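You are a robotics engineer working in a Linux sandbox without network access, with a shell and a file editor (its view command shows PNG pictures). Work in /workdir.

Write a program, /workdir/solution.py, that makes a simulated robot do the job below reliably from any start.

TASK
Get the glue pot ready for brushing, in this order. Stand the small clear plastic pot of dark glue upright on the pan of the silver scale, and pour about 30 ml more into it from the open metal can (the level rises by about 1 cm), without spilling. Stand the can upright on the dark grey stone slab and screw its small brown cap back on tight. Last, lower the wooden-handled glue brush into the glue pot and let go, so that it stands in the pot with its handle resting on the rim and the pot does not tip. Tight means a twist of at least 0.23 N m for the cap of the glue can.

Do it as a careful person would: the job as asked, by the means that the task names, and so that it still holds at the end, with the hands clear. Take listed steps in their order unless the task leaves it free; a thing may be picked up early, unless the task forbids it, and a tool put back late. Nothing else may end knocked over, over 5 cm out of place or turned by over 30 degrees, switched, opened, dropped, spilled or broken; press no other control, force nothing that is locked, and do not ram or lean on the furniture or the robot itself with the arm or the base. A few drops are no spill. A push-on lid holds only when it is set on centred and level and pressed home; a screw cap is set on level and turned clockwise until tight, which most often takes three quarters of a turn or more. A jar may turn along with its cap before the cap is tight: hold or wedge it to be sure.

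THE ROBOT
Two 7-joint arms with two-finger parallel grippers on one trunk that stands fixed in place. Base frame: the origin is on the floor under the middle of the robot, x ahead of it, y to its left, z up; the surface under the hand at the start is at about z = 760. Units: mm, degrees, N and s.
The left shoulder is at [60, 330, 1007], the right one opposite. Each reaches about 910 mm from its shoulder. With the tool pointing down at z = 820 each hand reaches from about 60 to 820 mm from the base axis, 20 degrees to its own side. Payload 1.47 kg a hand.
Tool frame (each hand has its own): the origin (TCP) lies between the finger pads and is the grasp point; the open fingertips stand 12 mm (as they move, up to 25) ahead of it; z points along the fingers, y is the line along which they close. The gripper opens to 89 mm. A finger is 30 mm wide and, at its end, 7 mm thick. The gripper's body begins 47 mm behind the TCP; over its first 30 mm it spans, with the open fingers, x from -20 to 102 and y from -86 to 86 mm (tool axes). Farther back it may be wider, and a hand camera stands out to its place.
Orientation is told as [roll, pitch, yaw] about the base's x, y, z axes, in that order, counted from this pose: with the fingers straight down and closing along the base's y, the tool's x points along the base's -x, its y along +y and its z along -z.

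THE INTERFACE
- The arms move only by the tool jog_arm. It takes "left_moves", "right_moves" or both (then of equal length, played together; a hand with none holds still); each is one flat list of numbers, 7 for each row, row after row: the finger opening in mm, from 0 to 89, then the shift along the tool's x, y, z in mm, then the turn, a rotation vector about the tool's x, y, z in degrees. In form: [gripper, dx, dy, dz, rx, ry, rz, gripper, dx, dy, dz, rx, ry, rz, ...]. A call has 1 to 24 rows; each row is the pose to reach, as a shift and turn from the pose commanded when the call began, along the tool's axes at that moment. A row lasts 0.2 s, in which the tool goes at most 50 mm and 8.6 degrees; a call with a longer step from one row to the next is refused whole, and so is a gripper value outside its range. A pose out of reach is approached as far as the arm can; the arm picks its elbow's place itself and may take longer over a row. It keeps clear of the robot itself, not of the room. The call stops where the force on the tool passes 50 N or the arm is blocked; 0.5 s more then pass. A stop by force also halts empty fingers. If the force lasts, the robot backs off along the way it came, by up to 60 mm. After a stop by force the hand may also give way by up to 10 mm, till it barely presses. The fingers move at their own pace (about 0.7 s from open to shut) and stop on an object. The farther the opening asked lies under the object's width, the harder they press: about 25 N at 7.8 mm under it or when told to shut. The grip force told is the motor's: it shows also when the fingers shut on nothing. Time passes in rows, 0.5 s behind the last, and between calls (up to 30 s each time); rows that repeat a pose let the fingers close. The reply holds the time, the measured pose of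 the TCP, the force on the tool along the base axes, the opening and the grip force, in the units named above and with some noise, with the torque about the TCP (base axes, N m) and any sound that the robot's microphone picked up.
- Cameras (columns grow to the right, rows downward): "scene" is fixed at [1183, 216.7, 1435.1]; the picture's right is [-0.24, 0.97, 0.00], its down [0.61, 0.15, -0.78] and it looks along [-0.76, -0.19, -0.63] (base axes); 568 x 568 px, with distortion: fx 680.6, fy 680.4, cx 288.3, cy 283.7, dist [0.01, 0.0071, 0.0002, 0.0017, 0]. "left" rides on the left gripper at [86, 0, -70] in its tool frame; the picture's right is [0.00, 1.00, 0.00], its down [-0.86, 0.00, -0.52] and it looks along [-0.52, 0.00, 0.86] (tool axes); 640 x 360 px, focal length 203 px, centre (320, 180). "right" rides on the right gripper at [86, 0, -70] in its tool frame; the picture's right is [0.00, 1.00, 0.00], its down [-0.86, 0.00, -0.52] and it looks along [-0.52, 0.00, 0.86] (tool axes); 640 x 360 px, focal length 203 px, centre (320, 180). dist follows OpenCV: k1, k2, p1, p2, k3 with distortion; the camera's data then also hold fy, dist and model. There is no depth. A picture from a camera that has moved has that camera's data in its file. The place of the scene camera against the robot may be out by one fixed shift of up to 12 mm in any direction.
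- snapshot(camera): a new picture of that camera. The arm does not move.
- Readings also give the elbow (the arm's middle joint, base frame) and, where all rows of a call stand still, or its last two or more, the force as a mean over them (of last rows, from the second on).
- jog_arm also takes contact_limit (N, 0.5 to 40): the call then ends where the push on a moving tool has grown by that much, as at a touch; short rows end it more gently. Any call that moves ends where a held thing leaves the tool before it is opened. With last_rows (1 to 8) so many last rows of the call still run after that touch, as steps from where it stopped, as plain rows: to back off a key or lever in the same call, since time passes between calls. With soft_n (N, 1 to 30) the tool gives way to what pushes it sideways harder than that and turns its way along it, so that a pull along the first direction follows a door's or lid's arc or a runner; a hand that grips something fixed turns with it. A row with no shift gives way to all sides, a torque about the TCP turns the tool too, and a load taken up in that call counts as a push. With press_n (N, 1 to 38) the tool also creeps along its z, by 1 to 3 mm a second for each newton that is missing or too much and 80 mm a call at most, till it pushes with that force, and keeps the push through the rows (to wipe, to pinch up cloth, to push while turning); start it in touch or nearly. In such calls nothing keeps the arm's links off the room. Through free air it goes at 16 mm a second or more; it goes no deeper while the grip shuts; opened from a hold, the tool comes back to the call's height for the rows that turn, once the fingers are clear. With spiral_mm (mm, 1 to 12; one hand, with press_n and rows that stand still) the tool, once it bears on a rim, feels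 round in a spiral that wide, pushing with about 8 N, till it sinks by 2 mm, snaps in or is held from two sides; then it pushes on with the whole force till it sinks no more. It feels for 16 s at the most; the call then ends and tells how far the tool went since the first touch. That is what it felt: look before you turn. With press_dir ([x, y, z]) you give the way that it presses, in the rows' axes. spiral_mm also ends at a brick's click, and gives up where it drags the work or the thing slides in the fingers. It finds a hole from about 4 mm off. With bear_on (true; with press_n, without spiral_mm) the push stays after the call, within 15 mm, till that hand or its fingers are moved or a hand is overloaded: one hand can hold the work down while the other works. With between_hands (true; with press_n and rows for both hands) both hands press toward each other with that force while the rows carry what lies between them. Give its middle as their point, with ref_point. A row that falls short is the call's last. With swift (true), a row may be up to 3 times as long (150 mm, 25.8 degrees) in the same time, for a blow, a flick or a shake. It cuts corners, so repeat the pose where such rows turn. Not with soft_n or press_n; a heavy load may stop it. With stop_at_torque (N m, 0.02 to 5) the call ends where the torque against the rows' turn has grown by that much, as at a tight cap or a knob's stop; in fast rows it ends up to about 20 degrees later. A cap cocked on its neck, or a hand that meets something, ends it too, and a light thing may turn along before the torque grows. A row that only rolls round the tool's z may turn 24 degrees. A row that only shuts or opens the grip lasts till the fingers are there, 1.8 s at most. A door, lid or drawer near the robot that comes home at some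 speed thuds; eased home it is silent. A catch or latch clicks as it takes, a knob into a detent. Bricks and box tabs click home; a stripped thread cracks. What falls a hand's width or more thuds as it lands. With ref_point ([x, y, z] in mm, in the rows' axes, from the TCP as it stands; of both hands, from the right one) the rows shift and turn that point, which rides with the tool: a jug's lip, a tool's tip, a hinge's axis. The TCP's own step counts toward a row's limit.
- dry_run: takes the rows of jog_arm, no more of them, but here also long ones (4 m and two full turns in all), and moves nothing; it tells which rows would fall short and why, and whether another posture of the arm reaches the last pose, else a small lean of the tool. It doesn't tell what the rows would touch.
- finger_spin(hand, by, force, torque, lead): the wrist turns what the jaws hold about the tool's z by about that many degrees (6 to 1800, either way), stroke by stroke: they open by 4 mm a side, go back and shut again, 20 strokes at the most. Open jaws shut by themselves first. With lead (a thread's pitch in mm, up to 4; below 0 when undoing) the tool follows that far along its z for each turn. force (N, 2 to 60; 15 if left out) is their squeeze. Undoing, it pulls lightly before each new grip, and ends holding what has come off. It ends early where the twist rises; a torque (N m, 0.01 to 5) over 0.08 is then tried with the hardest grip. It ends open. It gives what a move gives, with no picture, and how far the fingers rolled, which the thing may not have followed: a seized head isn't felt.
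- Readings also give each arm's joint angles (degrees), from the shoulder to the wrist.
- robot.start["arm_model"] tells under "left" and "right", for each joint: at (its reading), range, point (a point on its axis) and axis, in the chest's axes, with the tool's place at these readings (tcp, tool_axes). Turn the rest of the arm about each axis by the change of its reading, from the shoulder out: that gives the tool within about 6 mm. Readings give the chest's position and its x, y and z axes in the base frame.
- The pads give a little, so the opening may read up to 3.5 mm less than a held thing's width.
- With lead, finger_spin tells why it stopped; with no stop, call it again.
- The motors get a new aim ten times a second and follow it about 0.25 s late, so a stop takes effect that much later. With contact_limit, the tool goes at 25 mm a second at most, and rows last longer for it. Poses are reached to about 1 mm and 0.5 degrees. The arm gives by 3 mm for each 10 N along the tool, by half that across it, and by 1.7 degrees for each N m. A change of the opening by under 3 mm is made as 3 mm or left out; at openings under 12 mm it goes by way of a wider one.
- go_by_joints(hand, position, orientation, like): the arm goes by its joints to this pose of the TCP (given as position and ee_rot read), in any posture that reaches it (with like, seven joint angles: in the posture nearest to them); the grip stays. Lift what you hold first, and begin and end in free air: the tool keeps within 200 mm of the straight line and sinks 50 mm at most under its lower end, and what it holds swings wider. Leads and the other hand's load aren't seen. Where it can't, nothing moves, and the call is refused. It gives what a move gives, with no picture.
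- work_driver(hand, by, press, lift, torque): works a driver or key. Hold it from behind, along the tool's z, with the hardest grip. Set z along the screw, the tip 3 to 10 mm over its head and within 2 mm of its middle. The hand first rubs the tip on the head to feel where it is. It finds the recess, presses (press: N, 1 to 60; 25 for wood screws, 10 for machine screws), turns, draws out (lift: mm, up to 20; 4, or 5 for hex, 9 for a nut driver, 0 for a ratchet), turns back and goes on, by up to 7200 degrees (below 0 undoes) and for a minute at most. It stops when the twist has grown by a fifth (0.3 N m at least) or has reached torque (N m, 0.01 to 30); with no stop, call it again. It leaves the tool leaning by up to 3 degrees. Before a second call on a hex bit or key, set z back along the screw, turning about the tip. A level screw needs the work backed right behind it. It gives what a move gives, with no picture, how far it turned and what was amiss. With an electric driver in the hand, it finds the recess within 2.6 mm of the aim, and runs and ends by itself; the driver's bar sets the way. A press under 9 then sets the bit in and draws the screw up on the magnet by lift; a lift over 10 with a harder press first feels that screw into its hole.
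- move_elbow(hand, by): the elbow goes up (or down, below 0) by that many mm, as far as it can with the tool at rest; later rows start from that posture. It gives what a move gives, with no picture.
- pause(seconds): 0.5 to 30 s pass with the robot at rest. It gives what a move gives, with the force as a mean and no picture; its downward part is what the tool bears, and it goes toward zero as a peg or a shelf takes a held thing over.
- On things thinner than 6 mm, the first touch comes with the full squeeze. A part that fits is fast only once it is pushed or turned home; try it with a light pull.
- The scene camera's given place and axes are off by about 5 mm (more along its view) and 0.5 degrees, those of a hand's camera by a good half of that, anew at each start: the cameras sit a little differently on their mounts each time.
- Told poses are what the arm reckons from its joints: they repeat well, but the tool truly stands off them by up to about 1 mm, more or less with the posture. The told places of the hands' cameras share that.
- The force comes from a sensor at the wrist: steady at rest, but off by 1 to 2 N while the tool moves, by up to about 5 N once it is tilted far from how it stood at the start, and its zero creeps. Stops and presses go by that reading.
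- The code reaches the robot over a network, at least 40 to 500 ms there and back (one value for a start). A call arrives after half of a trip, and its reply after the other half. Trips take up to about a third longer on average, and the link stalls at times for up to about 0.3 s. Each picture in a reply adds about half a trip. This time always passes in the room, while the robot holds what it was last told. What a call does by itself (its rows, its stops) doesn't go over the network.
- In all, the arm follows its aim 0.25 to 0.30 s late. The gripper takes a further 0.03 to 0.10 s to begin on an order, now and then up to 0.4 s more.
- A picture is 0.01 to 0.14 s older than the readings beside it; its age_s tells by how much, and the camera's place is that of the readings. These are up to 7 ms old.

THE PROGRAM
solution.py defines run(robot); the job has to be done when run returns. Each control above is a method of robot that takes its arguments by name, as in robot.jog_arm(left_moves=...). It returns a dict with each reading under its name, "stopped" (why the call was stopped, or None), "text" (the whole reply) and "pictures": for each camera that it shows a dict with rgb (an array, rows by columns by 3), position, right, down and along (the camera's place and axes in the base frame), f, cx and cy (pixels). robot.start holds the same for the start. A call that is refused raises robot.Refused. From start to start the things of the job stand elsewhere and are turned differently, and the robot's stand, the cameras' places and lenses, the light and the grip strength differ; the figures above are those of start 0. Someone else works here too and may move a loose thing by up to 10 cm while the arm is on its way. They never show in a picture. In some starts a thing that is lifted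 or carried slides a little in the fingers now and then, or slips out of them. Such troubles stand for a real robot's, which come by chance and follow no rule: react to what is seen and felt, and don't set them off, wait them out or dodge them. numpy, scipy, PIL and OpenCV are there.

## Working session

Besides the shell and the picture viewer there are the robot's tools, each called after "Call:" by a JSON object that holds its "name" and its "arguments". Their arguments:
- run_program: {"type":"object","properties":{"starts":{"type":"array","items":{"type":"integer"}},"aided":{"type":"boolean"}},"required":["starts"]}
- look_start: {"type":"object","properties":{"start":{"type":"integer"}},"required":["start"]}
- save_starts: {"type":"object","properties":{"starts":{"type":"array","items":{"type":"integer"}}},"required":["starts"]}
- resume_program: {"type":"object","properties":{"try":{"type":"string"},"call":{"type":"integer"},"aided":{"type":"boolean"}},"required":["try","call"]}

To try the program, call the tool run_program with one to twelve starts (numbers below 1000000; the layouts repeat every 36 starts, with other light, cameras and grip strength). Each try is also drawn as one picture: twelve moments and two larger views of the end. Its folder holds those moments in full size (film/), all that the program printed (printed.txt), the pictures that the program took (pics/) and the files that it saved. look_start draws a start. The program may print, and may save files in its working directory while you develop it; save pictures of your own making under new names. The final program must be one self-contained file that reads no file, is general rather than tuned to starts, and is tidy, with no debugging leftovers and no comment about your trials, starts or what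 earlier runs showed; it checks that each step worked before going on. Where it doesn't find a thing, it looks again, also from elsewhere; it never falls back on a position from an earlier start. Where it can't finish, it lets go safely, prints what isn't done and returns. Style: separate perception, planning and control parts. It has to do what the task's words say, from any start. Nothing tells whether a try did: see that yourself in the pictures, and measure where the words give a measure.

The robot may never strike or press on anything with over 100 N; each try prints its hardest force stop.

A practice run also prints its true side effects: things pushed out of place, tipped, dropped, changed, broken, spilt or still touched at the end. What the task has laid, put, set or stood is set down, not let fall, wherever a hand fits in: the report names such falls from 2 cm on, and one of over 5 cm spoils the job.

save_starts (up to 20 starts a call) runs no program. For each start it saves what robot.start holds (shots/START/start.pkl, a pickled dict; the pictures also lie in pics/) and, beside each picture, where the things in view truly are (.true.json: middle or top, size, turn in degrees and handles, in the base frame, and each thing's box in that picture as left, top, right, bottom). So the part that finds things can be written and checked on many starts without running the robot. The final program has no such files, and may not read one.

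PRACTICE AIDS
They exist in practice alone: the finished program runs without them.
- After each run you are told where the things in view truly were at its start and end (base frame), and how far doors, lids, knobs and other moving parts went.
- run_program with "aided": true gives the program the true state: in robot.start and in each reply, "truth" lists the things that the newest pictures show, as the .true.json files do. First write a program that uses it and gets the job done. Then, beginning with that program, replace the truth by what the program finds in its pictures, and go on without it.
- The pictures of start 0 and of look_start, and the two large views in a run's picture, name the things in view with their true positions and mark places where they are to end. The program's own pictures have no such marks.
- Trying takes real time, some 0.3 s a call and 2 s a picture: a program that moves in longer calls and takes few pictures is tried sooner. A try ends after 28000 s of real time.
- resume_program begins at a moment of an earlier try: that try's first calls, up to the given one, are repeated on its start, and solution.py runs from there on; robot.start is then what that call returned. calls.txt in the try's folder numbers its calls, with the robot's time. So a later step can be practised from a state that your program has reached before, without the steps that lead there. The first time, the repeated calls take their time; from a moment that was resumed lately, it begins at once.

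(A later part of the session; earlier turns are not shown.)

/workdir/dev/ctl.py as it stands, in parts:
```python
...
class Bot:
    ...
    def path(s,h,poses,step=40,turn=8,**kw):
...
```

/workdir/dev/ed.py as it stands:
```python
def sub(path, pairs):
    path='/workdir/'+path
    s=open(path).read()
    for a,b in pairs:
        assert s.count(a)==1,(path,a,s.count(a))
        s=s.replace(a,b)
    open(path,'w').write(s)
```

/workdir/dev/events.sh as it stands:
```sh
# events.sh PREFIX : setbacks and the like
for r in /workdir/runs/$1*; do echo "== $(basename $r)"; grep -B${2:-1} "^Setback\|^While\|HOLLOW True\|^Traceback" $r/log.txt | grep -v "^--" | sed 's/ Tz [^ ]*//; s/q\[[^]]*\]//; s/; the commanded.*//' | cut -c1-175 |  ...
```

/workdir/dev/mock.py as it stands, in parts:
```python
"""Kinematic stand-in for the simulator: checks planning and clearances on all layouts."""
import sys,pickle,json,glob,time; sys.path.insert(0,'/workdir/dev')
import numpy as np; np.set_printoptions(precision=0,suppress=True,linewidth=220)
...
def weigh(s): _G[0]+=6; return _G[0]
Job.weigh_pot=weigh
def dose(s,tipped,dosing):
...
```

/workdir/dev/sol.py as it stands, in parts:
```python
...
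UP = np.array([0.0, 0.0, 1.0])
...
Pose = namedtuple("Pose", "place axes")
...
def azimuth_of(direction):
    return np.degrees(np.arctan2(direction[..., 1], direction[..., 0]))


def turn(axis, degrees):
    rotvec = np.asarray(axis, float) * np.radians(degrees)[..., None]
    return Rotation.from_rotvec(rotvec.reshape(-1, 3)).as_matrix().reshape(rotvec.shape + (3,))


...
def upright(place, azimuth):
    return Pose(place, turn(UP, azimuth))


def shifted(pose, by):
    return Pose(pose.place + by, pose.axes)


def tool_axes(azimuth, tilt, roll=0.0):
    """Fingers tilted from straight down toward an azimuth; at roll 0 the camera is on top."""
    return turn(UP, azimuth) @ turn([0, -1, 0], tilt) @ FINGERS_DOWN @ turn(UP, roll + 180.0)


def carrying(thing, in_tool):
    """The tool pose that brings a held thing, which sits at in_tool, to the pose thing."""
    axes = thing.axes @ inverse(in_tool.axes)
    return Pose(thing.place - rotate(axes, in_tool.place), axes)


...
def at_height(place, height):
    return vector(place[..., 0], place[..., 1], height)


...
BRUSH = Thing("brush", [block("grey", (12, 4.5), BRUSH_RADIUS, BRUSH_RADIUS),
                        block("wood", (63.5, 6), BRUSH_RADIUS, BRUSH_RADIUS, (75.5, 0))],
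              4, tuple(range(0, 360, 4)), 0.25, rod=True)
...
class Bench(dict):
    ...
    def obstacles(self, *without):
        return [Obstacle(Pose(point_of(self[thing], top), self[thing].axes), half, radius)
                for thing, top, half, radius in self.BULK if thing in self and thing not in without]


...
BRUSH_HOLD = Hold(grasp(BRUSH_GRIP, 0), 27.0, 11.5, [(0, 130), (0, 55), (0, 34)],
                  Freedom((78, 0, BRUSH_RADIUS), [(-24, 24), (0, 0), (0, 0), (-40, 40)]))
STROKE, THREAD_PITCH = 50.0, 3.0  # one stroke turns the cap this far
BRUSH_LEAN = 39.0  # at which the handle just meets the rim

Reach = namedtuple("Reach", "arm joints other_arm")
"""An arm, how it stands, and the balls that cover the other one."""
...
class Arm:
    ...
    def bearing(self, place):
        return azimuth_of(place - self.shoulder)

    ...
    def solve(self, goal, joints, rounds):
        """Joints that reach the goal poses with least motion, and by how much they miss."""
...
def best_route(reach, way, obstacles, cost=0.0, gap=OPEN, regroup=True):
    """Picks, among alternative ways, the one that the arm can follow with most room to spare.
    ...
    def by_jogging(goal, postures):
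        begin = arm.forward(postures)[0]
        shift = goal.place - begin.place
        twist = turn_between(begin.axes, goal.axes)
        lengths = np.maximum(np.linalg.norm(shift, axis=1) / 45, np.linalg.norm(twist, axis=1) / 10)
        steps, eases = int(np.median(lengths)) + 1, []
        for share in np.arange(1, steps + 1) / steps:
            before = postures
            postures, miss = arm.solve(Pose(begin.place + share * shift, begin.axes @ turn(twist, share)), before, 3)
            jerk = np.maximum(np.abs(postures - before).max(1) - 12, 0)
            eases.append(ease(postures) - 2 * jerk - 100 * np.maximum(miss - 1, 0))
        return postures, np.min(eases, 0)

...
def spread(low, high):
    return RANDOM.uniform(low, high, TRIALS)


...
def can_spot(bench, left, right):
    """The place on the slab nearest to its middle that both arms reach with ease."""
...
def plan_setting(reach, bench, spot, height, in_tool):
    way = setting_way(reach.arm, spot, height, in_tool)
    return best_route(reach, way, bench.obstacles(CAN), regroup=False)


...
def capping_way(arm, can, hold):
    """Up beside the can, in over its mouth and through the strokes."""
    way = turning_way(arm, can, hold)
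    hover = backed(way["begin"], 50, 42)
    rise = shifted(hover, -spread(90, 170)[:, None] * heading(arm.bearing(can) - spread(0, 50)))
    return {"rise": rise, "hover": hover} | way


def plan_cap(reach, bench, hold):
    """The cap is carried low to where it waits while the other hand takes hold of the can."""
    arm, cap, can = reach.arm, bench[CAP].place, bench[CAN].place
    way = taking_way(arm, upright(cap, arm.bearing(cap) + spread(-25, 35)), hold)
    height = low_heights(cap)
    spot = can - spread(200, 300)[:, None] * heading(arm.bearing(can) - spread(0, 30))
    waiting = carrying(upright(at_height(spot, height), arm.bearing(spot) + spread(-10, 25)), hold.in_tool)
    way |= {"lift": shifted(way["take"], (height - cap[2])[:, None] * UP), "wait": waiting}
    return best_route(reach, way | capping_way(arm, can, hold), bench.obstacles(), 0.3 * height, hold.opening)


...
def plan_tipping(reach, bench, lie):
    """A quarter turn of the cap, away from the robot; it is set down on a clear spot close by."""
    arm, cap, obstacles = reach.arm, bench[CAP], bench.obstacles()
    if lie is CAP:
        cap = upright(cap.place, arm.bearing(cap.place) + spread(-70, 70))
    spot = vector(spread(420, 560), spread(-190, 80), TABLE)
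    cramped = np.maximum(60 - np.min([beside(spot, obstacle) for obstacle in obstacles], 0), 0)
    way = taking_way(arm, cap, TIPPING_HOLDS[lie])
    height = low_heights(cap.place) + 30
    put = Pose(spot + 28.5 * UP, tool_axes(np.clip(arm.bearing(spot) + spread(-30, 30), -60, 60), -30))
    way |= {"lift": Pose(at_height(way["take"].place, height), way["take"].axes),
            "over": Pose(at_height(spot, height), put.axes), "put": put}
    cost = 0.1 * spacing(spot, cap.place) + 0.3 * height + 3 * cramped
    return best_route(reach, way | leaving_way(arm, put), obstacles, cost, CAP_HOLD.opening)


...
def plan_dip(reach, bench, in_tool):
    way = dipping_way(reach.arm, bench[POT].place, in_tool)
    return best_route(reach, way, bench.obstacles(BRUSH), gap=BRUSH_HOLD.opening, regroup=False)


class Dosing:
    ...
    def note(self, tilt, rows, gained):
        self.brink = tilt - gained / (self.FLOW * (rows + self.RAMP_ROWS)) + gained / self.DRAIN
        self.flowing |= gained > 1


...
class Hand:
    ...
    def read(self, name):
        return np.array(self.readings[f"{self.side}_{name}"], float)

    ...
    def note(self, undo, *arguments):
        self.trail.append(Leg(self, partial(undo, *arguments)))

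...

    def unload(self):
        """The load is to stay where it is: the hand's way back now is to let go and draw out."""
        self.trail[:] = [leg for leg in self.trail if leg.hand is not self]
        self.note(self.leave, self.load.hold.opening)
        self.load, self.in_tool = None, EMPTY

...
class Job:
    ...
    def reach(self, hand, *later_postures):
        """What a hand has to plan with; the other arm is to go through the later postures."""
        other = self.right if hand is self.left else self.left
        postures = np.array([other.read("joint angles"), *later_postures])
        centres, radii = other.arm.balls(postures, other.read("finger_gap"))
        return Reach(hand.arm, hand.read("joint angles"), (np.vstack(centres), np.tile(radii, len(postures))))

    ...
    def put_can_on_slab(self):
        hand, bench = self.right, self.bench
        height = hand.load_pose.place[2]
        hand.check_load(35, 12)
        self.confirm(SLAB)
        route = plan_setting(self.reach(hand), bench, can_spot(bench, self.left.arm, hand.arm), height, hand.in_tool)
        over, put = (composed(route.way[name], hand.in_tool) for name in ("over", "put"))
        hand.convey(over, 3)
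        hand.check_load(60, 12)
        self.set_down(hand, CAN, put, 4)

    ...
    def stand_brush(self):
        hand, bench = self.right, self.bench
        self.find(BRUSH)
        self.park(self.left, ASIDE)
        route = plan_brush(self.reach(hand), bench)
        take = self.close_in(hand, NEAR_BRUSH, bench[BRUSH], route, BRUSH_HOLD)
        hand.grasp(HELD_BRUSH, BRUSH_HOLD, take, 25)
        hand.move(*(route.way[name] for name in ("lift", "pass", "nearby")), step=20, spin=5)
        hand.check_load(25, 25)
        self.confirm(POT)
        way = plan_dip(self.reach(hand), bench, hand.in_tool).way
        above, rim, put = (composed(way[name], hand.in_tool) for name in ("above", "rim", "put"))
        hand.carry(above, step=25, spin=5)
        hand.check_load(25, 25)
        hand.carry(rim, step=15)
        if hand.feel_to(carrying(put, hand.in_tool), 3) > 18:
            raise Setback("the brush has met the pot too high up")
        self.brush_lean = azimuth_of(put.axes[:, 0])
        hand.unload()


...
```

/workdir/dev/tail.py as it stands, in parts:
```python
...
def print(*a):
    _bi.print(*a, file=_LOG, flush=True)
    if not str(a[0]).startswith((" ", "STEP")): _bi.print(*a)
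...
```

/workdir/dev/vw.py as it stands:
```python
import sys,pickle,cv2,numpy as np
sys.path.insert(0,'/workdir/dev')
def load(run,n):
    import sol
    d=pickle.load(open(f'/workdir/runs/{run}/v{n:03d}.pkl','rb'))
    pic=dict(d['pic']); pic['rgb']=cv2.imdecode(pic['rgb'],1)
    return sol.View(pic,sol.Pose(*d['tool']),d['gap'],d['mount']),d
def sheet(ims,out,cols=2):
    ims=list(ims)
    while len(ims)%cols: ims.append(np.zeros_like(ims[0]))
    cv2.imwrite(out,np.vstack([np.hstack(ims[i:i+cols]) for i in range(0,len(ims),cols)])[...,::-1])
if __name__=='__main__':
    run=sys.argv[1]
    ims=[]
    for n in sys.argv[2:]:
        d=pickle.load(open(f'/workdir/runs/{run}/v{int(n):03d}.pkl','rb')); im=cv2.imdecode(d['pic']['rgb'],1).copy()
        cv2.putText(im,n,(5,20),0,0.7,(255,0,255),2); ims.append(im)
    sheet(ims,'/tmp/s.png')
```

```bash
cd /workdir; cat > /tmp/e.py <<'E'
import sys; sys.path.insert(0,'/workdir/dev')
from ed import sub
sub('src/p2_planning.py',[('''BRUSH_LEAN = 39.0  # at which the handle just meets the rim
''','''BRUSH_LEAN = 39.0  # at which the handle just meets the rim
BRUSH_RELEASE = 40.0  # an opening in which the handle can settle
'''),
('''bench.obstacles(BRUSH), gap=BRUSH_HOLD.opening, regroup=False)''','''bench.obstacles(BRUSH), gap=BRUSH_RELEASE, regroup=False)'''),
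('''            before = postures
            postures, miss = arm.solve(Pose(begin.place + share * shift, begin.axes @ turn(twist, share)), before, 3)
''','''            before, between = postures, Pose(begin.place + share * shift, begin.axes @ turn(twist, share))
            postures, miss = arm.solve(between, before, 3)
'''),
('''    waiting = carrying(upright(at_height(spot, height), arm.bearing(spot) + spread(-10, 25)), hold.in_tool)
    way |= {"lift": shifted(way["take"], (height - cap[2])[:, None] * UP), "wait": waiting}
    return best_route(reach, way | capping_way(arm, can, hold), bench.obstacles(), 0.3 * height, hold.opening)
''','''    waiting = upright(at_height(spot, height), arm.bearing(spot) + spread(-10, 25))
    way["lift"] = shifted(way["take"], (height - cap[2])[:, None] * UP)
    way |= {"wait": carrying(waiting, hold.in_tool)} | capping_way(arm, can, hold)
    return best_route(reach, way, bench.obstacles(), 0.3 * height, hold.opening)
'''),
('''    put = Pose(spot + 28.5 * UP, tool_axes(np.clip(arm.bearing(spot) + spread(-30, 30), -60, 60), -30))
''','''    facing = np.clip(arm.bearing(spot) + spread(-30, 30), -60, 60)
    put = Pose(spot + 28.5 * UP, tool_axes(facing, -30))
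''')])
sub('src/p3_control.py',[('''    def unload(self):
''','''    def unload(self, opening=None):
'''),('''self.note(self.leave, self.load.hold.opening)''','''self.note(self.leave, opening or self.load.hold.opening)'''),
('''azimuth_of(put.axes[:, 0])
        hand.unload()''','''azimuth_of(put.axes[:, 0])
        hand.unload(BRUSH_RELEASE)'''),
('''        route = plan_setting(self.reach(hand), bench, can_spot(bench, self.left.arm, hand.arm), height, hand.in_tool)
''','''        spot = can_spot(bench, self.left.arm, hand.arm)
        route = plan_setting(self.reach(hand), bench, spot, height, hand.in_tool)
''')])
E
python /tmp/e.py; sh dev/build.sh full; awk 'length>110{print FILENAME":"FNR": "length}' dev/sol.py; python - <<'E'
import ast,re,collections
s=open('/workdir/dev/sol.py').read(); t=ast.parse(s)
names=[n.name for n in ast.walk(t) if isinstance(n,(ast.FunctionDef,ast.ClassDef))]+[n.id for n in ast.walk(t) if isinstance(n,ast.Name) and isinstance(n.ctx,ast.Store)]+[a.asname or a.name for n in ast.walk(t) if isinstance(n,(ast.Import,ast.ImportFrom)) for a in n.names]+[a.arg for n in ast.walk(t) if isinstance(n,ast.arguments) for a in n.args]
print([n for n in set(names) if len(re.findall(r'\b'+n+r'\b',s))<2])
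for f in ast.walk(t):
    if isinstance(f,ast.FunctionDef):
        st={n.id for n in ast.walk(f) if isinstance(n,ast.Name) and isinstance(n.ctx,ast.Store)}|{a.arg for a in f.args.args}
        ld={n.id for n in ast.walk(f) if isinstance(n,ast.Name) and isinstance(n.ctx,ast.Load)}
        if st-ld-{'_','self'}: print(f.name,st-ld)
E
cd dev; sed -i 's/^Job.weigh_pot=weigh/Job.weigh_pot=weigh/' mock.py; python mock.py "[15,33]"
```

```text
dev/sol.py:166: 112
dev/sol.py:943: 113
['run']
Done: the pot has had 30 ml of glue.
15 t308 d_pot[385.  83.  25.] op_up[57. 43. 21.] p_can[22. 35. 23.] brush[278.  71.  25.] | pot 49 can 35 az 18 reading 50 setting 48 inspection 48 cap 20 brace 34 capping 14 brush 15 dip 50 21s
Done: the pot has had 30 ml of glue.
33 t310 d_pot[348.  83.  25.] op_up[57. 43. 23.] p_can[20. 17. 17.] brush[174.  71.  25.] | pot 48 can 31 az 8 reading 50 setting 50 inspection 47 cap 18 brace 32 capping 19 brush 46 dip 50 22s
```

Call:
{"name": "run_program", "arguments": {"starts": [51,56,57,58,59,60]}}

```text
start 51: the program ran to its end; ended at 410 s after 216 calls; force stops 0; side effects: none; picture: runs/022_start51/film.png
truly, at the start (base frame, mm): glue pot middle [476.0, 154.0, 791.0], turned -149.0 degrees; glue scale pan top [668.0, 220.0, 778.0], turned -90.0 degrees; refill can of glue middle [503.0, -1.0, 843.0], turned 135.0 degrees; granite slab top [697.0, -103.0, 789.0], turned 0.0 degrees; glue brush middle [595.0, -230.0, 765.0], turned 90.0 degrees; glue pot top [476.0, 154.0, 764.0], turned -149.0 degrees; cap of the glue can middle [480.0, -230.0, 767.0], turned 90.0 degrees; lid of the glue pot middle [440.0, 280.0, 766.0], turned 90.0 degrees; glue scale tare button middle [564.0, 165.0, 779.0], slid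 to -0.0 (shut 0.0, open 2.0)
truly, at the end (base frame, mm): glue pot middle [664.0, 206.0, 809.0], turned -150.0 degrees; glue scale pan top [668.0, 220.0, 778.0], turned -90.0 degrees; refill can of glue middle [683.0, -99.0, 873.0], turned 115.0 degrees; glue brush middle [690.0, 192.0, 847.0], turned 146.0 degrees; glue pot top [664.0, 206.0, 782.0], turned -150.0 degrees; nozzle cap of the new glue bottle middle [420.0, -600.0, 898.0], turned 90.0 degrees; crepe rubber block middle [440.0, -480.0, 769.0], turned 90.0 degrees; lid of the glue pot middle [440.0, 280.0, 766.0], turned 90.0 degrees; glue scale tare button middle [564.0, 165.0, 779.0], slid to -0.0 (shut 0.0, open 2.0); new glue bottle middle [420.0, -600.0, 819.0], turned 90.0 degrees; glue scale middle [650.0, 220.0, 769.0], turned -90.0 degrees; cap of the glue can middle [683.0, -99.0, 951.0], turned -150.0 degrees
truly, parts that move: glue scale tare button slides from 0 (shut) to 2 (open) mm: -0 at the start, -0 to -0 on the way, -0 at the end
Done: the pot has had 30 ml of glue.
real 1123

start 56: the program ran to its end; ended at 311 s after 207 calls; force stops 0; side effects: none; picture: runs/022_start56/film.png
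truly, at the start (base frame, mm): glue pot middle [498.0, -16.0, 791.0], turned 41.0 degrees; glue scale pan top [668.0, 170.0, 778.0], turned -90.0 degrees; refill can of glue middle [520.0, -150.0, 843.0], turned 90.0 degrees; granite slab top [715.0, -75.0, 789.0], turned -86.0 degrees; glue brush middle [595.0, -280.0, 765.0], turned 90.0 degrees; glue pot top [498.0, -16.0, 764.0], turned 41.0 degrees; cap of the glue can middle [480.0, -280.0, 767.0], turned 90.0 degrees; lid of the glue pot middle [440.0, 230.0, 766.0], turned 90.0 degrees; glue scale tare button middle [564.0, 115.0, 779.0], slid to -0.0 (shut 0.0, open 2.0); crepe rubber block middle [440.0, -530.0, 769.0], turned 90.0 degrees; nozzle cap of the new glue bottle middle [420.0, -650.0, 898.0], turned 90.0 degrees; glue scale middle [650.0, 170.0, 769.0], turned -90.0 degrees
truly, at the end (base frame, mm): glue pot middle [658.0, 157.0, 809.0], turned 79.0 degrees; glue scale pan top [668.0, 170.0, 778.0], turned -90.0 degrees; refill can of glue middle [704.0, -73.0, 873.0], turned 97.0 degrees; glue brush middle [670.0, 182.0, 849.0], turned 120.0 degrees; glue pot top [658.0, 157.0, 782.0], turned 79.0 degrees; nozzle cap of the new glue bottle middle [420.0, -650.0, 898.0], turned 90.0 degrees; lid of the glue pot middle [440.0, 230.0, 766.0], turned 90.0 degrees; crepe rubber block middle [440.0, -530.0, 769.0], turned 90.0 degrees; glue scale tare button middle [564.0, 115.0, 779.0], slid to -0.0 (shut 0.0, open 2.0); glue scale middle [650.0, 170.0, 769.0], turned -90.0 degrees; new glue bottle middle [420.0, -650.0, 819.0], turned 90.0 degrees; cap of the glue can middle [704.0, -73.0, 951.0], turned -123.0 degrees
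truly, parts that move: glue scale tare button slides from 0 (shut) to 2 (open) mm: -0 at the start, -0 to -0 on the way, -0 at the end
Done: the pot has had 30 ml of glue.
real 963

start 57: the program ran to its end; ended at 358 s after 222 calls; force stops 0; side effects: none; picture: runs/022_start57/film.png
truly, at the start (base frame, mm): glue pot middle [551.0, 78.0, 791.0], turned 95.0 degrees; glue scale pan top [668.0, 220.0, 778.0], turned -90.0 degrees; refill can of glue middle [570.0, -95.0, 843.0], turned -80.0 degrees; granite slab top [779.0, -9.0, 789.0], turned 20.0 degrees; glue brush middle [595.0, -230.0, 765.0], turned 90.0 degrees; glue pot top [551.0, 78.0, 764.0], turned 95.0 degrees; cap of the glue can middle [480.0, -230.0, 767.0], turned 90.0 degrees; lid of the glue pot middle [440.0, 280.0, 766.0], turned 90.0 degrees; glue scale tare button middle [564.0, 165.0, 779.0], slid to -0.0 (shut 0.0, open 2.0); crepe rubber block middle [440.0, -480.0, 769.0], turned 90.0 degrees; nozzle cap of the new glue bottle middle [420.0, -600.0, 898.0], turned 90.0 degrees; blunt bone folder middle [680.0, -370.0, 763.0], turned 102.0 degrees
truly, at the end (base frame, mm): glue pot middle [657.0, 211.0, 809.0], turned 64.0 degrees; glue scale pan top [668.0, 220.0, 778.0], turned -90.0 degrees; refill can of glue middle [744.0, 8.0, 873.0], turned -58.0 degrees; granite slab top [779.0, -9.0, 789.0], turned 20.0 degrees; glue brush middle [635.0, 229.0, 848.0], turned 139.0 degrees; glue pot top [657.0, 211.0, 782.0], turned 64.0 degrees; nozzle cap of the new glue bottle middle [420.0, -600.0, 898.0], turned 90.0 degrees; crepe rubber block middle [440.0, -480.0, 769.0], turned 90.0 degrees; lid of the glue pot middle [440.0, 280.0, 766.0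], turned 90.0 degrees; glue scale tare button middle [564.0, 165.0, 779.0], slid to -0.0 (shut 0.0, open 2.0); new glue bottle middle [420.0, -600.0, 819.0], turned 90.0 degrees; cap of the glue can middle [744.0, 8.0, 951.0], turned -141.0 degrees; glue scale middle [650.0, 220.0, 769.0], turned -90.0 degrees
truly, parts that move: glue scale tare button slides from 0 (shut) to 2 (open) mm: -0 at the start, -0 to -0 on the way, -0 at the end
Done: the pot has had 30 ml of glue.
real 973

start 58: the program ran to its end; ended at 348 s after 208 calls; force stops 0; side effects: none; picture: runs/022_start58/film.png
truly, at the start (base frame, mm): glue pot middle [423.0, 56.0, 791.0], turned 146.0 degrees; glue scale pan top [618.0, 220.0, 778.0], turned -90.0 degrees; refill can of glue middle [496.0, -71.0, 843.0], turned -105.0 degrees; granite slab top [699.0, -14.0, 789.0], turned -156.0 degrees; glue brush middle [545.0, -230.0, 765.0], turned 90.0 degrees; glue pot top [423.0, 56.0, 764.0], turned 146.0 degrees; glue scale tare button middle [514.0, 165.0, 779.0], slid to -0.0 (shut 0.0, open 2.0); lid of the glue pot middle [390.0, 280.0, 766.0], turned 90.0 degrees; glue scale middle [600.0, 220.0, 769.0], turned -90.0 degrees; cap of the glue can middle [430.0, -230.0, 767.0], turned 90.0 degrees; granite slab middle [699.0, -14.0, 775.0], turned -156.0 degrees
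truly, at the end (base frame, mm): glue pot middle [611.0, 208.0, 809.0], turned 148.0 degrees; glue scale pan top [618.0, 220.0, 778.0], turned -90.0 degrees; refill can of glue middle [700.0, -11.0, 873.0], turned -109.0 degrees; granite slab top [699.0, -14.0, 789.0], turned -156.0 degrees; glue brush middle [598.0, 233.0, 848.0], turned -180.0 degrees; glue pot top [611.0, 208.0, 782.0], turned 148.0 degrees; nozzle cap of the new glue bottle middle [370.0, -600.0, 898.0], turned 90.0 degrees; crepe rubber block middle [390.0, -480.0, 769.0], turned 90.0 degrees; glue scale tare button middle [514.0, 165.0, 779.0], slid to -0.0 (shut 0.0, open 2.0); cap of the glue can middle [700.0, -11.0, 951.0], turned -105.0 degrees; lid of the glue pot middle [390.0, 280.0, 766.0], turned 90.0 degrees; new glue bottle middle [370.0, -600.0, 819.0], turned 90.0 degrees; glue scale middle [600.0, 220.0, 769.0], turned -90.0 degrees; blunt bone folder middle [630.0, -371.0, 763.0], turned 102.0 degrees
truly, parts that move: glue scale tare button slides from 0 (shut) to 2 (open) mm: -0 at the start, -0 to -0 on the way, -0 at the end
Done: the pot has had 32 ml of glue.
real 1052

start 59: the program ran to its end; ended at 432 s after 270 calls; force stops 0; side effects: none; picture: runs/022_start59/film.png
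truly, at the start (base frame, mm): glue pot middle [480.0, 68.0, 791.0], turned 59.0 degrees; glue scale pan top [668.0, 170.0, 778.0], turned -90.0 degrees; refill can of glue middle [505.0, -59.0, 843.0], turned 18.0 degrees; granite slab top [769.0, -135.0, 789.0], turned -87.0 degrees; glue brush middle [595.0, -280.0, 765.0], turned 90.0 degrees; glue pot top [480.0, 68.0, 764.0], turned 59.0 degrees; lid of the glue pot middle [440.0, 230.0, 766.0], turned 90.0 degrees; glue scale tare button middle [564.0, 115.0, 779.0], slid to -0.0 (shut 0.0, open 2.0); glue scale middle [650.0, 170.0, 769.0], turned -90.0 degrees; cap of the glue can middle [480.0, -280.0, 767.0], turned 90.0 degrees
truly, at the end (base frame, mm): glue pot middle [662.0, 163.0, 809.0], turned 40.0 degrees; glue scale pan top [668.0, 170.0, 778.0], turned -90.0 degrees; refill can of glue middle [721.0, -90.0, 873.0], turned 14.0 degrees; granite slab top [769.0, -135.0, 789.0], turned -87.0 degrees; glue brush middle [666.0, 190.0, 848.0], turned 107.0 degrees; nozzle cap of the new glue bottle middle [420.0, -650.0, 898.0], turned 90.0 degrees; lid of the glue pot middle [440.0, 230.0, 766.0], turned 90.0 degrees; crepe rubber block middle [440.0, -530.0, 769.0], turned 90.0 degrees; glue scale tare button middle [564.0, 115.0, 779.0], slid to -0.0 (shut 0.0, open 2.0); glue scale middle [650.0, 170.0, 769.0], turned -90.0 degrees; new glue bottle middle [420.0, -650.0, 819.0], turned 90.0 degrees
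truly, parts that move: glue scale tare button slides from 0 (shut) to 2 (open) mm: -0 at the start, -0 to -0 on the way, -0 at the end
Setback: the can has moved in the fingers.
While clearing the hands: the right hand didn't get there: it fell short.
Done: the pot has had 29 ml of glue.
real 1132

start 60: the program ran to its end; ended at 381 s after 213 calls; force stops 0; side effects: none; picture: runs/022_start60/film.png
truly, at the start (base frame, mm): glue pot middle [359.0, 122.0, 791.0], turned 135.0 degrees; glue scale pan top [568.0, 220.0, 778.0], turned -90.0 degrees; refill can of glue middle [500.0, -33.0, 843.0], turned 162.0 degrees; granite slab top [829.0, 113.0, 789.0], turned 173.0 degrees; glue brush middle [495.0, -230.0, 765.0], turned 90.0 degrees; glue pot top [359.0, 122.0, 764.0], turned 135.0 degrees; cap of the glue can middle [380.0, -230.0, 767.0], turned 90.0 degrees; glue scale tare button middle [464.0, 165.0, 779.0], slid to -0.0 (shut 0.0, open 2.0); lid of the glue pot middle [340.0, 280.0, 766.0], turned 90.0 degrees; blunt bone folder middle [580.0, -371.0, 763.0], turned 102.0 degrees; glue scale middle [550.0, 220.0, 769.0], turned -90.0 degrees
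truly, at the end (base frame, mm): glue pot middle [570.0, 214.0, 809.0], turned 130.0 degrees; glue scale pan top [568.0, 220.0, 778.0], turned -90.0 degrees; refill can of glue middle [778.0, 70.0, 873.0], turned 156.0 degrees; granite slab top [829.0, 113.0, 789.0], turned 173.0 degrees; glue brush middle [550.0, 233.0, 849.0], turned 168.0 degrees; glue pot top [570.0, 214.0, 782.0], turned 130.0 degrees; nozzle cap of the new glue bottle middle [320.0, -600.0, 898.0], turned 90.0 degrees; crepe rubber block middle [340.0, -480.0, 769.0], turned 90.0 degrees; glue scale tare button middle [464.0, 165.0, 779.0], slid to -0.0 (shut 0.0, open 2.0); glue scale middle [550.0, 220.0, 769.0], turned -90.0 degrees; cap of the glue can middle [778.0, 70.0, 951.0], turned -99.0 degrees; new glue bottle middle [320.0, -600.0, 819.0], turned 90.0 degrees; lid of the glue pot middle [340.0, 280.0, 766.0], turned 90.0 degrees; blunt bone folder middle [580.0, -371.0, 763.0], turned 102.0 degrees
truly, parts that move: glue scale tare button slides from 0 (shut) to 2 (open) mm: -0 at the start, -0 to -0 on the way, -0 at the end
Done: the pot has had 30 ml of glue.
real 1108
```

```bash
cd /workdir; sh dev/events.sh 022 1 10; cat dev/level.py | head -50; python dev/level.py 022; for r in runs/022*; do grep "stop_at_torque" $r/log.txt | tail -1 | cut -c1-200; done
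```

```text
== 022_start51
 WEIGHT 4.1 az 18.2  ((88.5), 4, 0.0)  ((92.0), 4, 2.5)  ((94.7), 6, 15.8)  ((94.1), 4, 6.6)  ((94.1), 4, 5.0) 
== 022_start56
 WEIGHT 4.5 az 15.7  ((87.6), 4, 0.0)  ((91.1), 4, 3.3)  ((93.6), 6, 17.5)  ((93.6), 4, 9.1) 
== 022_start57
 WEIGHT 4.4 az 15.9  ((88.3), 4, 0.0)  ((91.8), 4, 5.8)  ((93.6), 6, 15.8)  ((93.5), 4, 8.3) 
== 022_start58
 WEIGHT 5.0 az 20.3  ((85.5), 4, 0.0)  ((89.0), 4, 2.5)  ((91.8), 6, 15.8)  ((91.2), 4, 5.8)  ((91.7), 4, 7.5) 
== 022_start59
   v66 HELD can at [644.   69.8 899.3] moved [39.2 -0.3 10.5] pivot [-0.  28.5 -0. ] score 0.67
Setback: the can has moved in the fingers.
   78 t124 jog r [476.2 -54.9 838.8]  F[ 7.6  0.4 13.6] gap 88.7/0.1   
While clearing the hands: the right hand didn't get there: it fell short.
 WEIGHT 4.4 az 15.8  WEIGHT 4.4 az 8.4  ((88.3), 4, 0.0)  ((91.8), 4, 7.5)  ((93.0), 6, 15.8)  ((92.4), 4, 5.8) 
== 022_start60
 WEIGHT 4.1 az 23.4  ((88.5), 4, 0.0)  ((92.0), 4, 5.0)  ((93.9), 6, 15.0)  ((94.4), 4, 10.0) 
import sys,re,glob,os; sys.path.insert(0,'/workdir/dev')
import sol, numpy as np, cv2
from sol import *
from vw import *
def level(v,p,r=32.3):
    to=v.place-p; az0=azimuth_of(to)
    L=np.log(v.rgb.mean(-1)); hs=np.arange(8,50,0.1)
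    out=[]
    for off,sign in ((0,1),(180,1)):
        az=az0+off+np.arange(-40,41,2.0)
        ring=p+r*heading(az)
        prof=np.nanmedian(v.sample(L,ring[None]+hs[:,None,None]*UP),1)
        k=14; d=np.r_[np.zeros(k),prof[2*k:]-prof[:-2*k],np.zeros(k)]
        out.append((hs,d))
    return out
if __name__=='__main__':
  for r in sorted(sum((glob.glob(f'/workdir/runs/{a}*') for a in sys.argv[1:]),[])):
    f=r+'/log.txt' if os.path.exists(r+'/log.txt') else r+'/printed.txt'
    run=os.path.basename(r)
    D=[(int(m[1]),int(m[2])) for m in (re.match(r'\s+v(\d+) DISPLAY (-?\d+)',l) for l in open(f)) if m]
    if len(D)<3: continue
    if run=='019_start9': D=[(91,-28),(105,58)]
    else: D=[D[1],D[-1]]
    res=[]
    for n,g in D:
        v,d=load(run,n); p=np.array(d['truth']['glue pot']['centre'],float)-31*UP
        (hs,dn),(_,df)=level(v,p)
        hf=hs[np.nanargmax(df)]
        w=np.abs(hs-hf)<5; hn=hs[w][np.nanargmax(dn[w])]
        res.append((hn,hf))
    res=np.array(res); dg=D[1][1]-D[0][1]
    print(run,dg,'g',res.round(1).tolist(),'rise',(res[1]-res[0]).round(1),'g/mm',(dg/(res[1]-res[0])).round(2))
  165 t310 jog l [ 681.2 -100.2  974.2] q[  0  55  66  77 -90  61  73] F[-0.2  0.2  1.4] Tz -0.23,0.45 gap 36.9/21.6 {'stop_at_torque': 0.33} stopped in row 3 (left hand): the torque grew by the amoun
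  163 t243 jog l [702.9 -74.2 973.9] q[ 12  48  45  70 -76  60  79] F[ 0.2 -0.3  0. ] Tz -0.4,0.08 gap 36.6/28.5 {'stop_at_torque': 0.33} stopped in row 2 (left hand): the torque grew by the amount as
  172 t276 jog l [739.7   7.5 974.2] q[ -7  60  73  73 -98  74  82] F[-2.2  1.3  0. ] Tz -0.48,0.62 gap 36.4/27.7 {'stop_at_torque': 0.33} stopped in row 2 (left hand): the torque grew by the amount a
  164 t269 jog l [696.4 -10.8 975.1] q[-10  52  69  84 -91  67  83] F[-1.6 -1.3  0.8] Tz -0.44,0.47 gap 36.7/28.2 {'stop_at_torque': 0.33} stopped in row 3 (left hand): the torque grew by the amount a
  219 t355 jog l [719.  -87.9 975.7] q[ -1  59  67  71 -91  57  64] F[-1.6 -0.3  0.3] Tz -0.34,0.15 gap 36.9/21.7 {'stop_at_torque': 0.33} stopped in row 3 (left hand): the torque grew by the amount a
  162 t290 jog l [775.2  67.6 973.6] q[ 55  44 -43  82  17  25  20] F[0.1 1.2 0.6] Tz -0.31,0.52 gap 36.3/27.8 {'stop_at_torque': 0.33} stopped in row 4 (left hand): the torque grew by the amount askeTraceback (most recent call last):
  File "/workdir/dev/level.py", line 26, in <module>
    v,d=load(run,n); p=np.array(d['truth']['glue pot']['centre'],float)-31*UP
                                ~~~~~~~~~~^^^^^^^^^^^^
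KeyError: 'glue pot'
```

View /workdir/runs/022_start51/film.png

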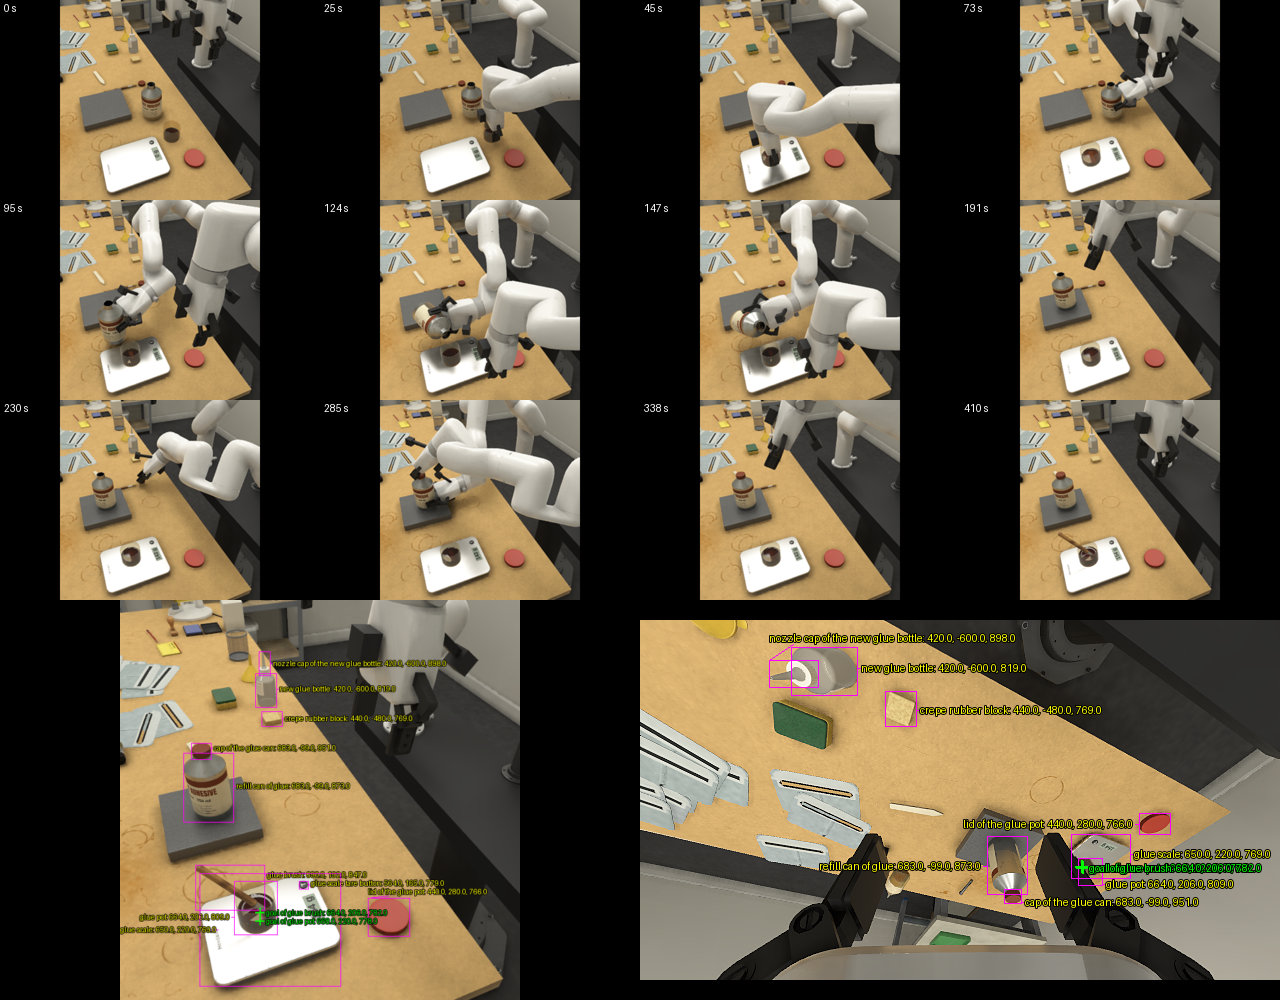

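```bash
cd /workdir; for s in 56 59; do echo == $s; grep -B9 -A3 "the torque grew" runs/022_start$s/log.txt | tail -14 | sed 's/q\[[^]]*\]//' | cut -c1-150; done; grep -B22 -A26 "^Setback" runs/022_start59/log.txt | sed 's/q\[[^]]*\]//; s/ Tz [^ ]*//' | cut -c1-170
```

```text
== 56
  153 t228 jog l [702.4 -74.4 974.9]  F[0.3 2.5 0.2] Tz -0.03,-0.17 gap 36.6/27.4   
  154 t231 jog l [703.4 -70.9 974.8]  F[-0.6  0.   0. ] Tz 0.2,-0.42 gap 36.6/27.9 {'stop_at_torque': 0.33}  
  155 t232 jog l [703.3 -70.9 975.6]  F[-0.1  0.  -0.1] Tz 0.02,-0.24 gap 48.8/0.1   
  156 t235 jog l [702.6 -73.8 976.4]  F[ 0.3 -0.3  0.3] Tz 0.02,-0.2 gap 48.8/0.0   
  157 t236 jog l [701.6 -75.2 973.4]  F[ 0.3 -0.3  0.3] Tz 0.03,-0.21 gap 48.8/0.1   
  158 t237 jog l [701.6 -75.2 973.9]  F[-2.5 -0.8  0.2] Tz 0.07,-0.33 gap 36.6/27.2   
  159 t238 jog l [701.5 -73.7 974. ]  F[-0.9  0.5  0.1] Tz -0.09,-0.1 gap 36.6/28.0 {'stop_at_torque': 0.33} stopped in row 3 (left hand): the torque 
  160 t239 jog l [701.4 -73.8 974. ]  F[-0.1 -0.2 -0.2] Tz 0.01,-0.15 gap 48.8/0.1   
  161 t241 jog l [702.5 -73.6 973.6]  F[-0.2  0.   0.1] Tz 0.0,-0.19 gap 48.8/0.1   
  162 t242 jog l [702.9 -74.2 974. ]  F[-0.2 -0.4  0.2] Tz 0.04,-0.27 gap 36.6/27.4   
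  163 t243 jog l [702.9 -74.2 973.9]  F[ 0.2 -0.3  0. ] Tz -0.4,0.08 gap 36.6/28.5 {'stop_at_torque': 0.33} stopped in row 2 (left hand): the torque g
  164 t244 jog l [702.7 -74.5 973.9]  F[ 0.1 -0.4  0. ] Tz 0.03,-0.28 gap 54.4/0.1   
  165 t246 jog l [ 656.1  -79.9 1025.8]  F[-0.2 -0.3  0.2] Tz 0.02,-0.28 gap 54.4/0.0   
  166 t247 jog l [ 656.4  -80.  1050.3]  F[-0.4 -0.2  0.3] Tz 0.01,-0.27 gap 54.4/0.0   
== 59
  210 t339 jog l [719.  -88.3 976.8]  F[-0.4  0.7  0. ] Tz -0.02,-0.1 gap 36.9/22.0   
  211 t342 jog l [720.2 -86.8 976.2]  F[-3.  -0.2  1.4] Tz 0.0,-0.21 gap 36.9/22.7 {'stop_at_torque': 0.33}  
  212 t343 jog l [721.2 -85.8 975. ]  F[-0.3 -0.2 -0.4] Tz 0.03,-0.12 gap 48.7/0.1   
  213 t345 jog l [719.5 -88.9 975.5]  F[-0.4  0.2 -0.3] Tz -0.01,-0.12 gap 48.7/0.1   
  214 t346 jog l [719.6 -88.4 976.1]  F[-0.6  0.2 -0.5] Tz 0.01,-0.11 gap 36.3/22.4   
  215 t349 jog l [720.3 -86.6 975.4]  F[-0.9 -1.2 -0.8] Tz 0.17,-0.23 gap 36.3/21.7 {'stop_at_torque': 0.33}  
  216 t350 jog l [720.5 -85.5 975.4]  F[-0.2 -0.3 -0.2] Tz 0.03,-0.1 gap 48.7/0.0   
  217 t352 jog l [719.1 -88.4 976.2]  F[-0.2 -0.1 -0.1] Tz 0.0,-0.18 gap 48.7/0.0   
  218 t354 jog l [719.  -88.3 975.9]  F[-0.3 -0.2 -0.5] Tz 0.02,-0.12 gap 36.9/22.0   
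  219 t355 jog l [719.  -87.9 975.7]  F[-1.6 -0.3  0.3] Tz -0.34,0.15 gap 36.9/21.7 {'stop_at_torque': 0.33} stopped in row 3 (left hand): the torque 
  220 t356 jog l [718.9 -88.1 975.4]  F[-0.3  0.1 -0.4] Tz -0.02,-0.05 gap 54.9/0.2   
  221 t357 jog l [ 672.2  -79.7 1027.3]  F[-0.5  0.  -0.3] Tz 0.0,-0.17 gap 54.9/0.1   
  222 t358 jog l [ 672.3  -80.1 1049.9]  F[ 0.1  0.3 -0.2] Tz -0.03,-0.11 gap 54.9/0.0   
   46 t65 pau l [ 479.7  250.4 1159.7]  F[-0.3  0.2  0.1] gap 88.3/0.0   
   47 t68 jog r [499.  -57.6 840.1]  F[-0.6 -0.2  0.1] gap 88.7/0.0 {'contact_limit': 5}  
   48 t70 jog r [499.2 -57.2 840.3]  F[-0.9 -1.1  0.3] gap 83.7/22.3   
   49 t71 jog r [498.4 -57.4 886.1]  F[-0.4  0.2 -4.1] gap 83.7/22.1   
   v50 HELD can at [504.8 -58.4 887.8] moved [-1.4  0.3  1.2] pivot [-0.   0.8 -0. ] score 0.78
   51 t73 pau l [ 479.8  250.5 1159.7]  F[-0.3  0.  -0.1] gap 88.3/0.0   
   WEIGHT 4.45 az 15.87442296358019 brink 84.81233704534444
   v53 n2 L778 p1681 glue pot at [661.1 160.  809. ] az 0 score 0.80
   54 t79 jog r [599.    5.3 886.6]  F[-0.4  0.4 -4.1] gap 83.7/22.6 {'contact_limit': 3}  
   55 t83 jog r [682.6  57.6 886.7]  F[-0.4 -0.1 -4.3] gap 83.7/21.8 {'contact_limit': 3}  
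   route look room 49 
   56 t86 go_ l [ 520.3  296.2 1049.6]  F[-0.2  0.1 -0.6] gap 88.3/0.1   
   57 t87 jog l [ 519.9  296.1 1049.5]  F[-0.3 -0.1 -0.3] gap 13.9/0.2   
   58 t88 jog l [561.7 294.3 897.9]  F[-0.2  0.1 -0.1] gap 13.9/0.1   
   v59 DISPLAY 106 real 171
   v60 DISPLAY 106 real 173
   v61 HELD can at [688.8  59.  888.7] moved [-1.5  0.2  1.3] pivot [-0.   0.5 -0. ] score 0.80
   62 t90 jog r [682.9  57.6 914.8]  F[-0.6  0.1 -4.1] gap 83.7/21.4   
   63 t93 jog r [681.5  61.6 913.5]  F[-0.5  0.2 -4.4] gap 83.7/22.1   
   64 t94 jog r [679.6  68.6 902.6]  F[-0.8  0.1 -4.5] gap 83.7/21.8   
   65 t96 jog r [678.7  71.2 894.8]  F[-0.5  0.4 -4.4] gap 83.7/21.8   
   v66 HELD can at [644.   69.8 899.3] moved [39.2 -0.3 10.5] pivot [-0.  28.5 -0. ] score 0.67
Setback: the can has moved in the fingers.
   67 t98 jog r [717.1  86.7 910.2]  F[-0.2  0.5 -3.5] gap 83.7/21.6   
   68 t100 jog r [719.6  76.9 921.2]  F[-0.7  0.5 -3.9] gap 83.7/22.1   
   69 t102 jog r [722.1  67.8 923.6]  F[-0.6  0.7 -4.1] gap 83.7/22.1   
   70 t103 jog r [721.7  68.7 895.4]  F[-0.8  0.7 -4.2] gap 83.7/21.3   
   71 t105 jog l [ 519.8  296.5 1050. ]  F[-0.3 -0.4 -0.3] gap 13.9/0.0   
   72 t106 jog l [ 520.1  296.6 1049.9]  F[-0.3 -0.2 -0.4] gap 88.7/0.1   
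   route enter room 49 
   73 t108 go_ l [ 480.  251. 1160.]  F[-0.1  0.5 -0.3] gap 88.7/0.1   
   74 t114 jog r [624.7  -0.9 895.1]  F[-0.8  0.7 -4.2] gap 83.7/22.2 {'contact_limit': 3}  
   75 t118 jog r [539.3 -62.5 895. ]  F[-0.6  0.3 -4.1] gap 83.7/22.2 {'contact_limit': 3}  
   76 t122 jog r [538.9 -61.5 846.7]  F[-0.5  0.3 -4. ] gap 83.7/21.6 {'contact_limit': 4} stopped in row 14 (right hand): the arm was blocked (hand on something outside)
   77 t123 jog r [538.8 -62.  847.6]  F[-0.4  0.4  0.2] gap 88.7/0.1   
   78 t124 jog r [476.2 -54.9 838.8]  F[ 7.6  0.4 13.6] gap 88.7/0.1   
While clearing the hands: the right hand didn't get there: it fell short.
   route enter room 21 
   80 t132 go_ r [ 390.  -370.  1139.7]  F[-0.1  0.1 -0.2] gap 88.7/0.1   
   v82 n3 L760 p4424 scale at [669.7 171.4 778. ] az 0 score 0.80
   v82 n3 L760 p4424 slab at [ 770.1 -135.   790. ] az 2 score 0.84
   v82 n3 L778 p17584 glue pot at [661.6 160.4 809. ] az 0 score 0.70
   v82 n3 L760 p39480 can at [590.8 -65.1 843. ] az 0 score 0.48
   route enter room 49 
   83 t134 go_ l [ 599.9  140.5 1149.6]  F[-0.4 -0.5  0.1] gap 88.7/0.0   
   route enter room 41 
   84 t142 go_ r [ 610.  -179.9 1150.4]  F[0.  0.3 0.2] gap 88.7/0.0   
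   v86 n5 L760 p39480 can at [591.6 -67.  843. ] az 0 score 0.91
   route enter room 49 
```

```bash
cd /workdir; cat dev/slides.py; for p in 015 016 017 018 019 020 021 022; do python dev/slides.py $p 2>&1 | cut -c1-170; done | head -70
```

```text
import re,glob,sys,numpy as np,os
for r in sorted(glob.glob('/workdir/runs/0*')):
    if len(sys.argv)>1 and not any(os.path.basename(r).startswith(p) for p in sys.argv[1:]): continue
    f=r+'/log.txt' if os.path.exists(r+'/log.txt') else r+'/printed.txt'
    if not os.path.exists(f): continue
    out=[]; prev={}
    for l in open(f):
        m=re.match(r'\s+v(\d+) HELD (.*?) at .*err \[(.*?)\].*moved \[(.*?)\] pivot \[(.*?)\] score (\S+)',l)
        if m:
            mv=np.array(m[4].split(),float); pv=np.array(m[5].split(),float)
            p=prev.get(m[2],(np.zeros(3),np.zeros(3)))
            if np.linalg.norm(mv-p[0])>3.5 or np.linalg.norm(pv-p[1])>3.5: out.append(f"v{m[1]} {m[2]} {mv} piv {pv[1]} ez {m[3].split()[2]}")
            prev[m[2]]=(mv,pv)
        if l.startswith('Setback'): out.append(l.strip()[9:50]); prev={}
    if out: print(os.path.basename(r),' | '.join(out))
015_start0 v18 glue pot [-5.1 -0.   5.6] piv 0.0 ez -5.1 | v41 can [-7.4 -1.   2.4] piv -1.6 ez -1.4 | v44 can [-5.8 -1.   7.1] piv -0.7 ez -2.2 | the left hand didn't ge
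016_start1 the scale has been moved. | v65 can [-5.  -1.   2.6] piv -0.4 ez -2.2 | v68 can [-6.3 -1.   6.9] piv -1.4 ez -3.1 | v89 can [-6.2 -1.  10.6] piv -0.1 ez 0.9 | 
016_start15 v56 can [-0.8 -1.   5.7] piv 0.8 ez 0.9 | v61 can [-19.8  -1.   12.5] piv -5.2 ez 0.7 | v79 can [-5.6 -1.   7. ] piv -0.7 ez -1.9 | the cap has left the finge
017_start2 v40 can [-3.9  0.9  2.4] piv 0.1 ez -1.5 | the can has left the fingers. | the left hand didn't get there: it fell s | v68 can [-7.9  1.5  5.4] piv -1.6 ez -2.
017_start3 no way for the arm with room enough. | v181 brush [-3.6 -0.  -0.1] piv 1.5 ez -0. | v185 brush [-4.8 -0.   5.3] piv -27.8 ez 9.7 | the brush has moved in the f
017_start4 v40 can [-2.   0.5 31.1] piv 0.8 ez -1.2 | the can has moved in the fingers. | v65 can [-1.7  0.5  6. ] piv 0.4 ez -1.
017_start5 v47 can [-4.7 -0.   1.3] piv -0.1 ez -1.7 | v56 can [-0.8 -0.3  1.2] piv 0.5 ez -0.6 | the brush has left the fingers.
017_start6 v40 can [-8.9  0.3  3.4] piv -0.2 ez -3.9 | v47 can [-3.9  0.2  2. ] piv 1.2 ez -1.1 | v80 can [-18.6  -0.2   7.7] piv -0.4 ez -4.7 | the cap has left the fing
017_start7 v18 glue pot [0.  0.  5.6] piv 0.0 ez -5.7 | v43 can [3.5 0.2 1. ] piv 2.6 ez -0. | v47 can [-2.  -0.1  1.9] piv 1.2 ez -0.5 | v70 can [-5.  -0.5  2.4] piv 0.2
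018_start6 the robot refused a move: it found no way
019_start10 v56 can [-2.   0.3  9. ] piv 1.5 ez -1.5 | the cap has left the fingers. | the can is nowhere to be seen.
019_start11 v88 can [-4.7  0.4  5.2] piv -0.5 ez -1.6 | the cap has left the fingers. | the cap has left the fingers. | the cap has left the fingers.
019_start9 v25 glue pot [ 0.   0.  24.2] piv 0.0 ez -8.4 | v50 can [-6.9 -0.1 64.8] piv -3.5 ez -4.1 | the can has moved in the fingers. | v94 can [-3.1  0.2  4.4] piv 0.
020_start12 v22 glue pot [0. 0. 5.] piv 0.0 ez -5.1 | the glue pot doesn't show in the fingers. | v95 can [-8.2  1.1  2.7] piv -0.9 ez 1.7 | v108 can [-0.6  0.3  1.2] piv
020_start13 no way for the arm with room enough. | no way for the arm with room enough.
020_start16 v69 can [1.8 0.2 1. ] piv 1.4 ez -0.
020_start17 v43 can [-3.7  0.1  1.4] piv -0.1 ez -1.2 | v58 can [ 3.7 -0.8 -0.3] piv 2.0 ez -0. | v65 can [-1.9  0.3  0.8] piv 0.3 ez 0.1
020_start18 v22 glue pot [ 0.   0.  33.5] piv 0.0 ez -14.3 | the glue pot doesn't show in the fingers. | no way for the arm with room enough. | no way for the arm with ro
020_start19 no way for the arm with room enough. | no way for the arm with room enough. | no way for the arm with room enough. | no way for the arm with room enough. | no
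021_start15 v22 glue pot [0. 0. 4.] piv 0.0 ez -2.3 | v44 can [ 7.6  0.3 47.4] piv 3.4 ez -0.1 | the can has moved in the fingers. | v80 can [-2.7  0.2  8. ] piv -0.1 ez 
021_start18 v56 can [ 0.8 -0.4  5.1] piv 1.0 ez -1.5 | v97 can [2.4 0.  4.6] piv 1.3 ez -1.1 | the brush has left the fingers.
021_start19 v44 can [-6.8  0.3 46.7] piv 0.3 ez -0.5 | the can has moved in the fingers. | v64 can [-3.8  0.5  7.7] piv -0.3 ez -1.4 | v76 can [-24.8  -0.1  12.5] piv -13
021_start9 v62 can [-6.4  0.9  4.5] piv 0.0 ez -3. | v67 can [-0.4  0.5  3.1] piv 1.5 ez 0. | v74 can [-6.3  1.1  4.5] piv 0.0 ez 0.9
022_start59 the can has moved in the fingers.
```

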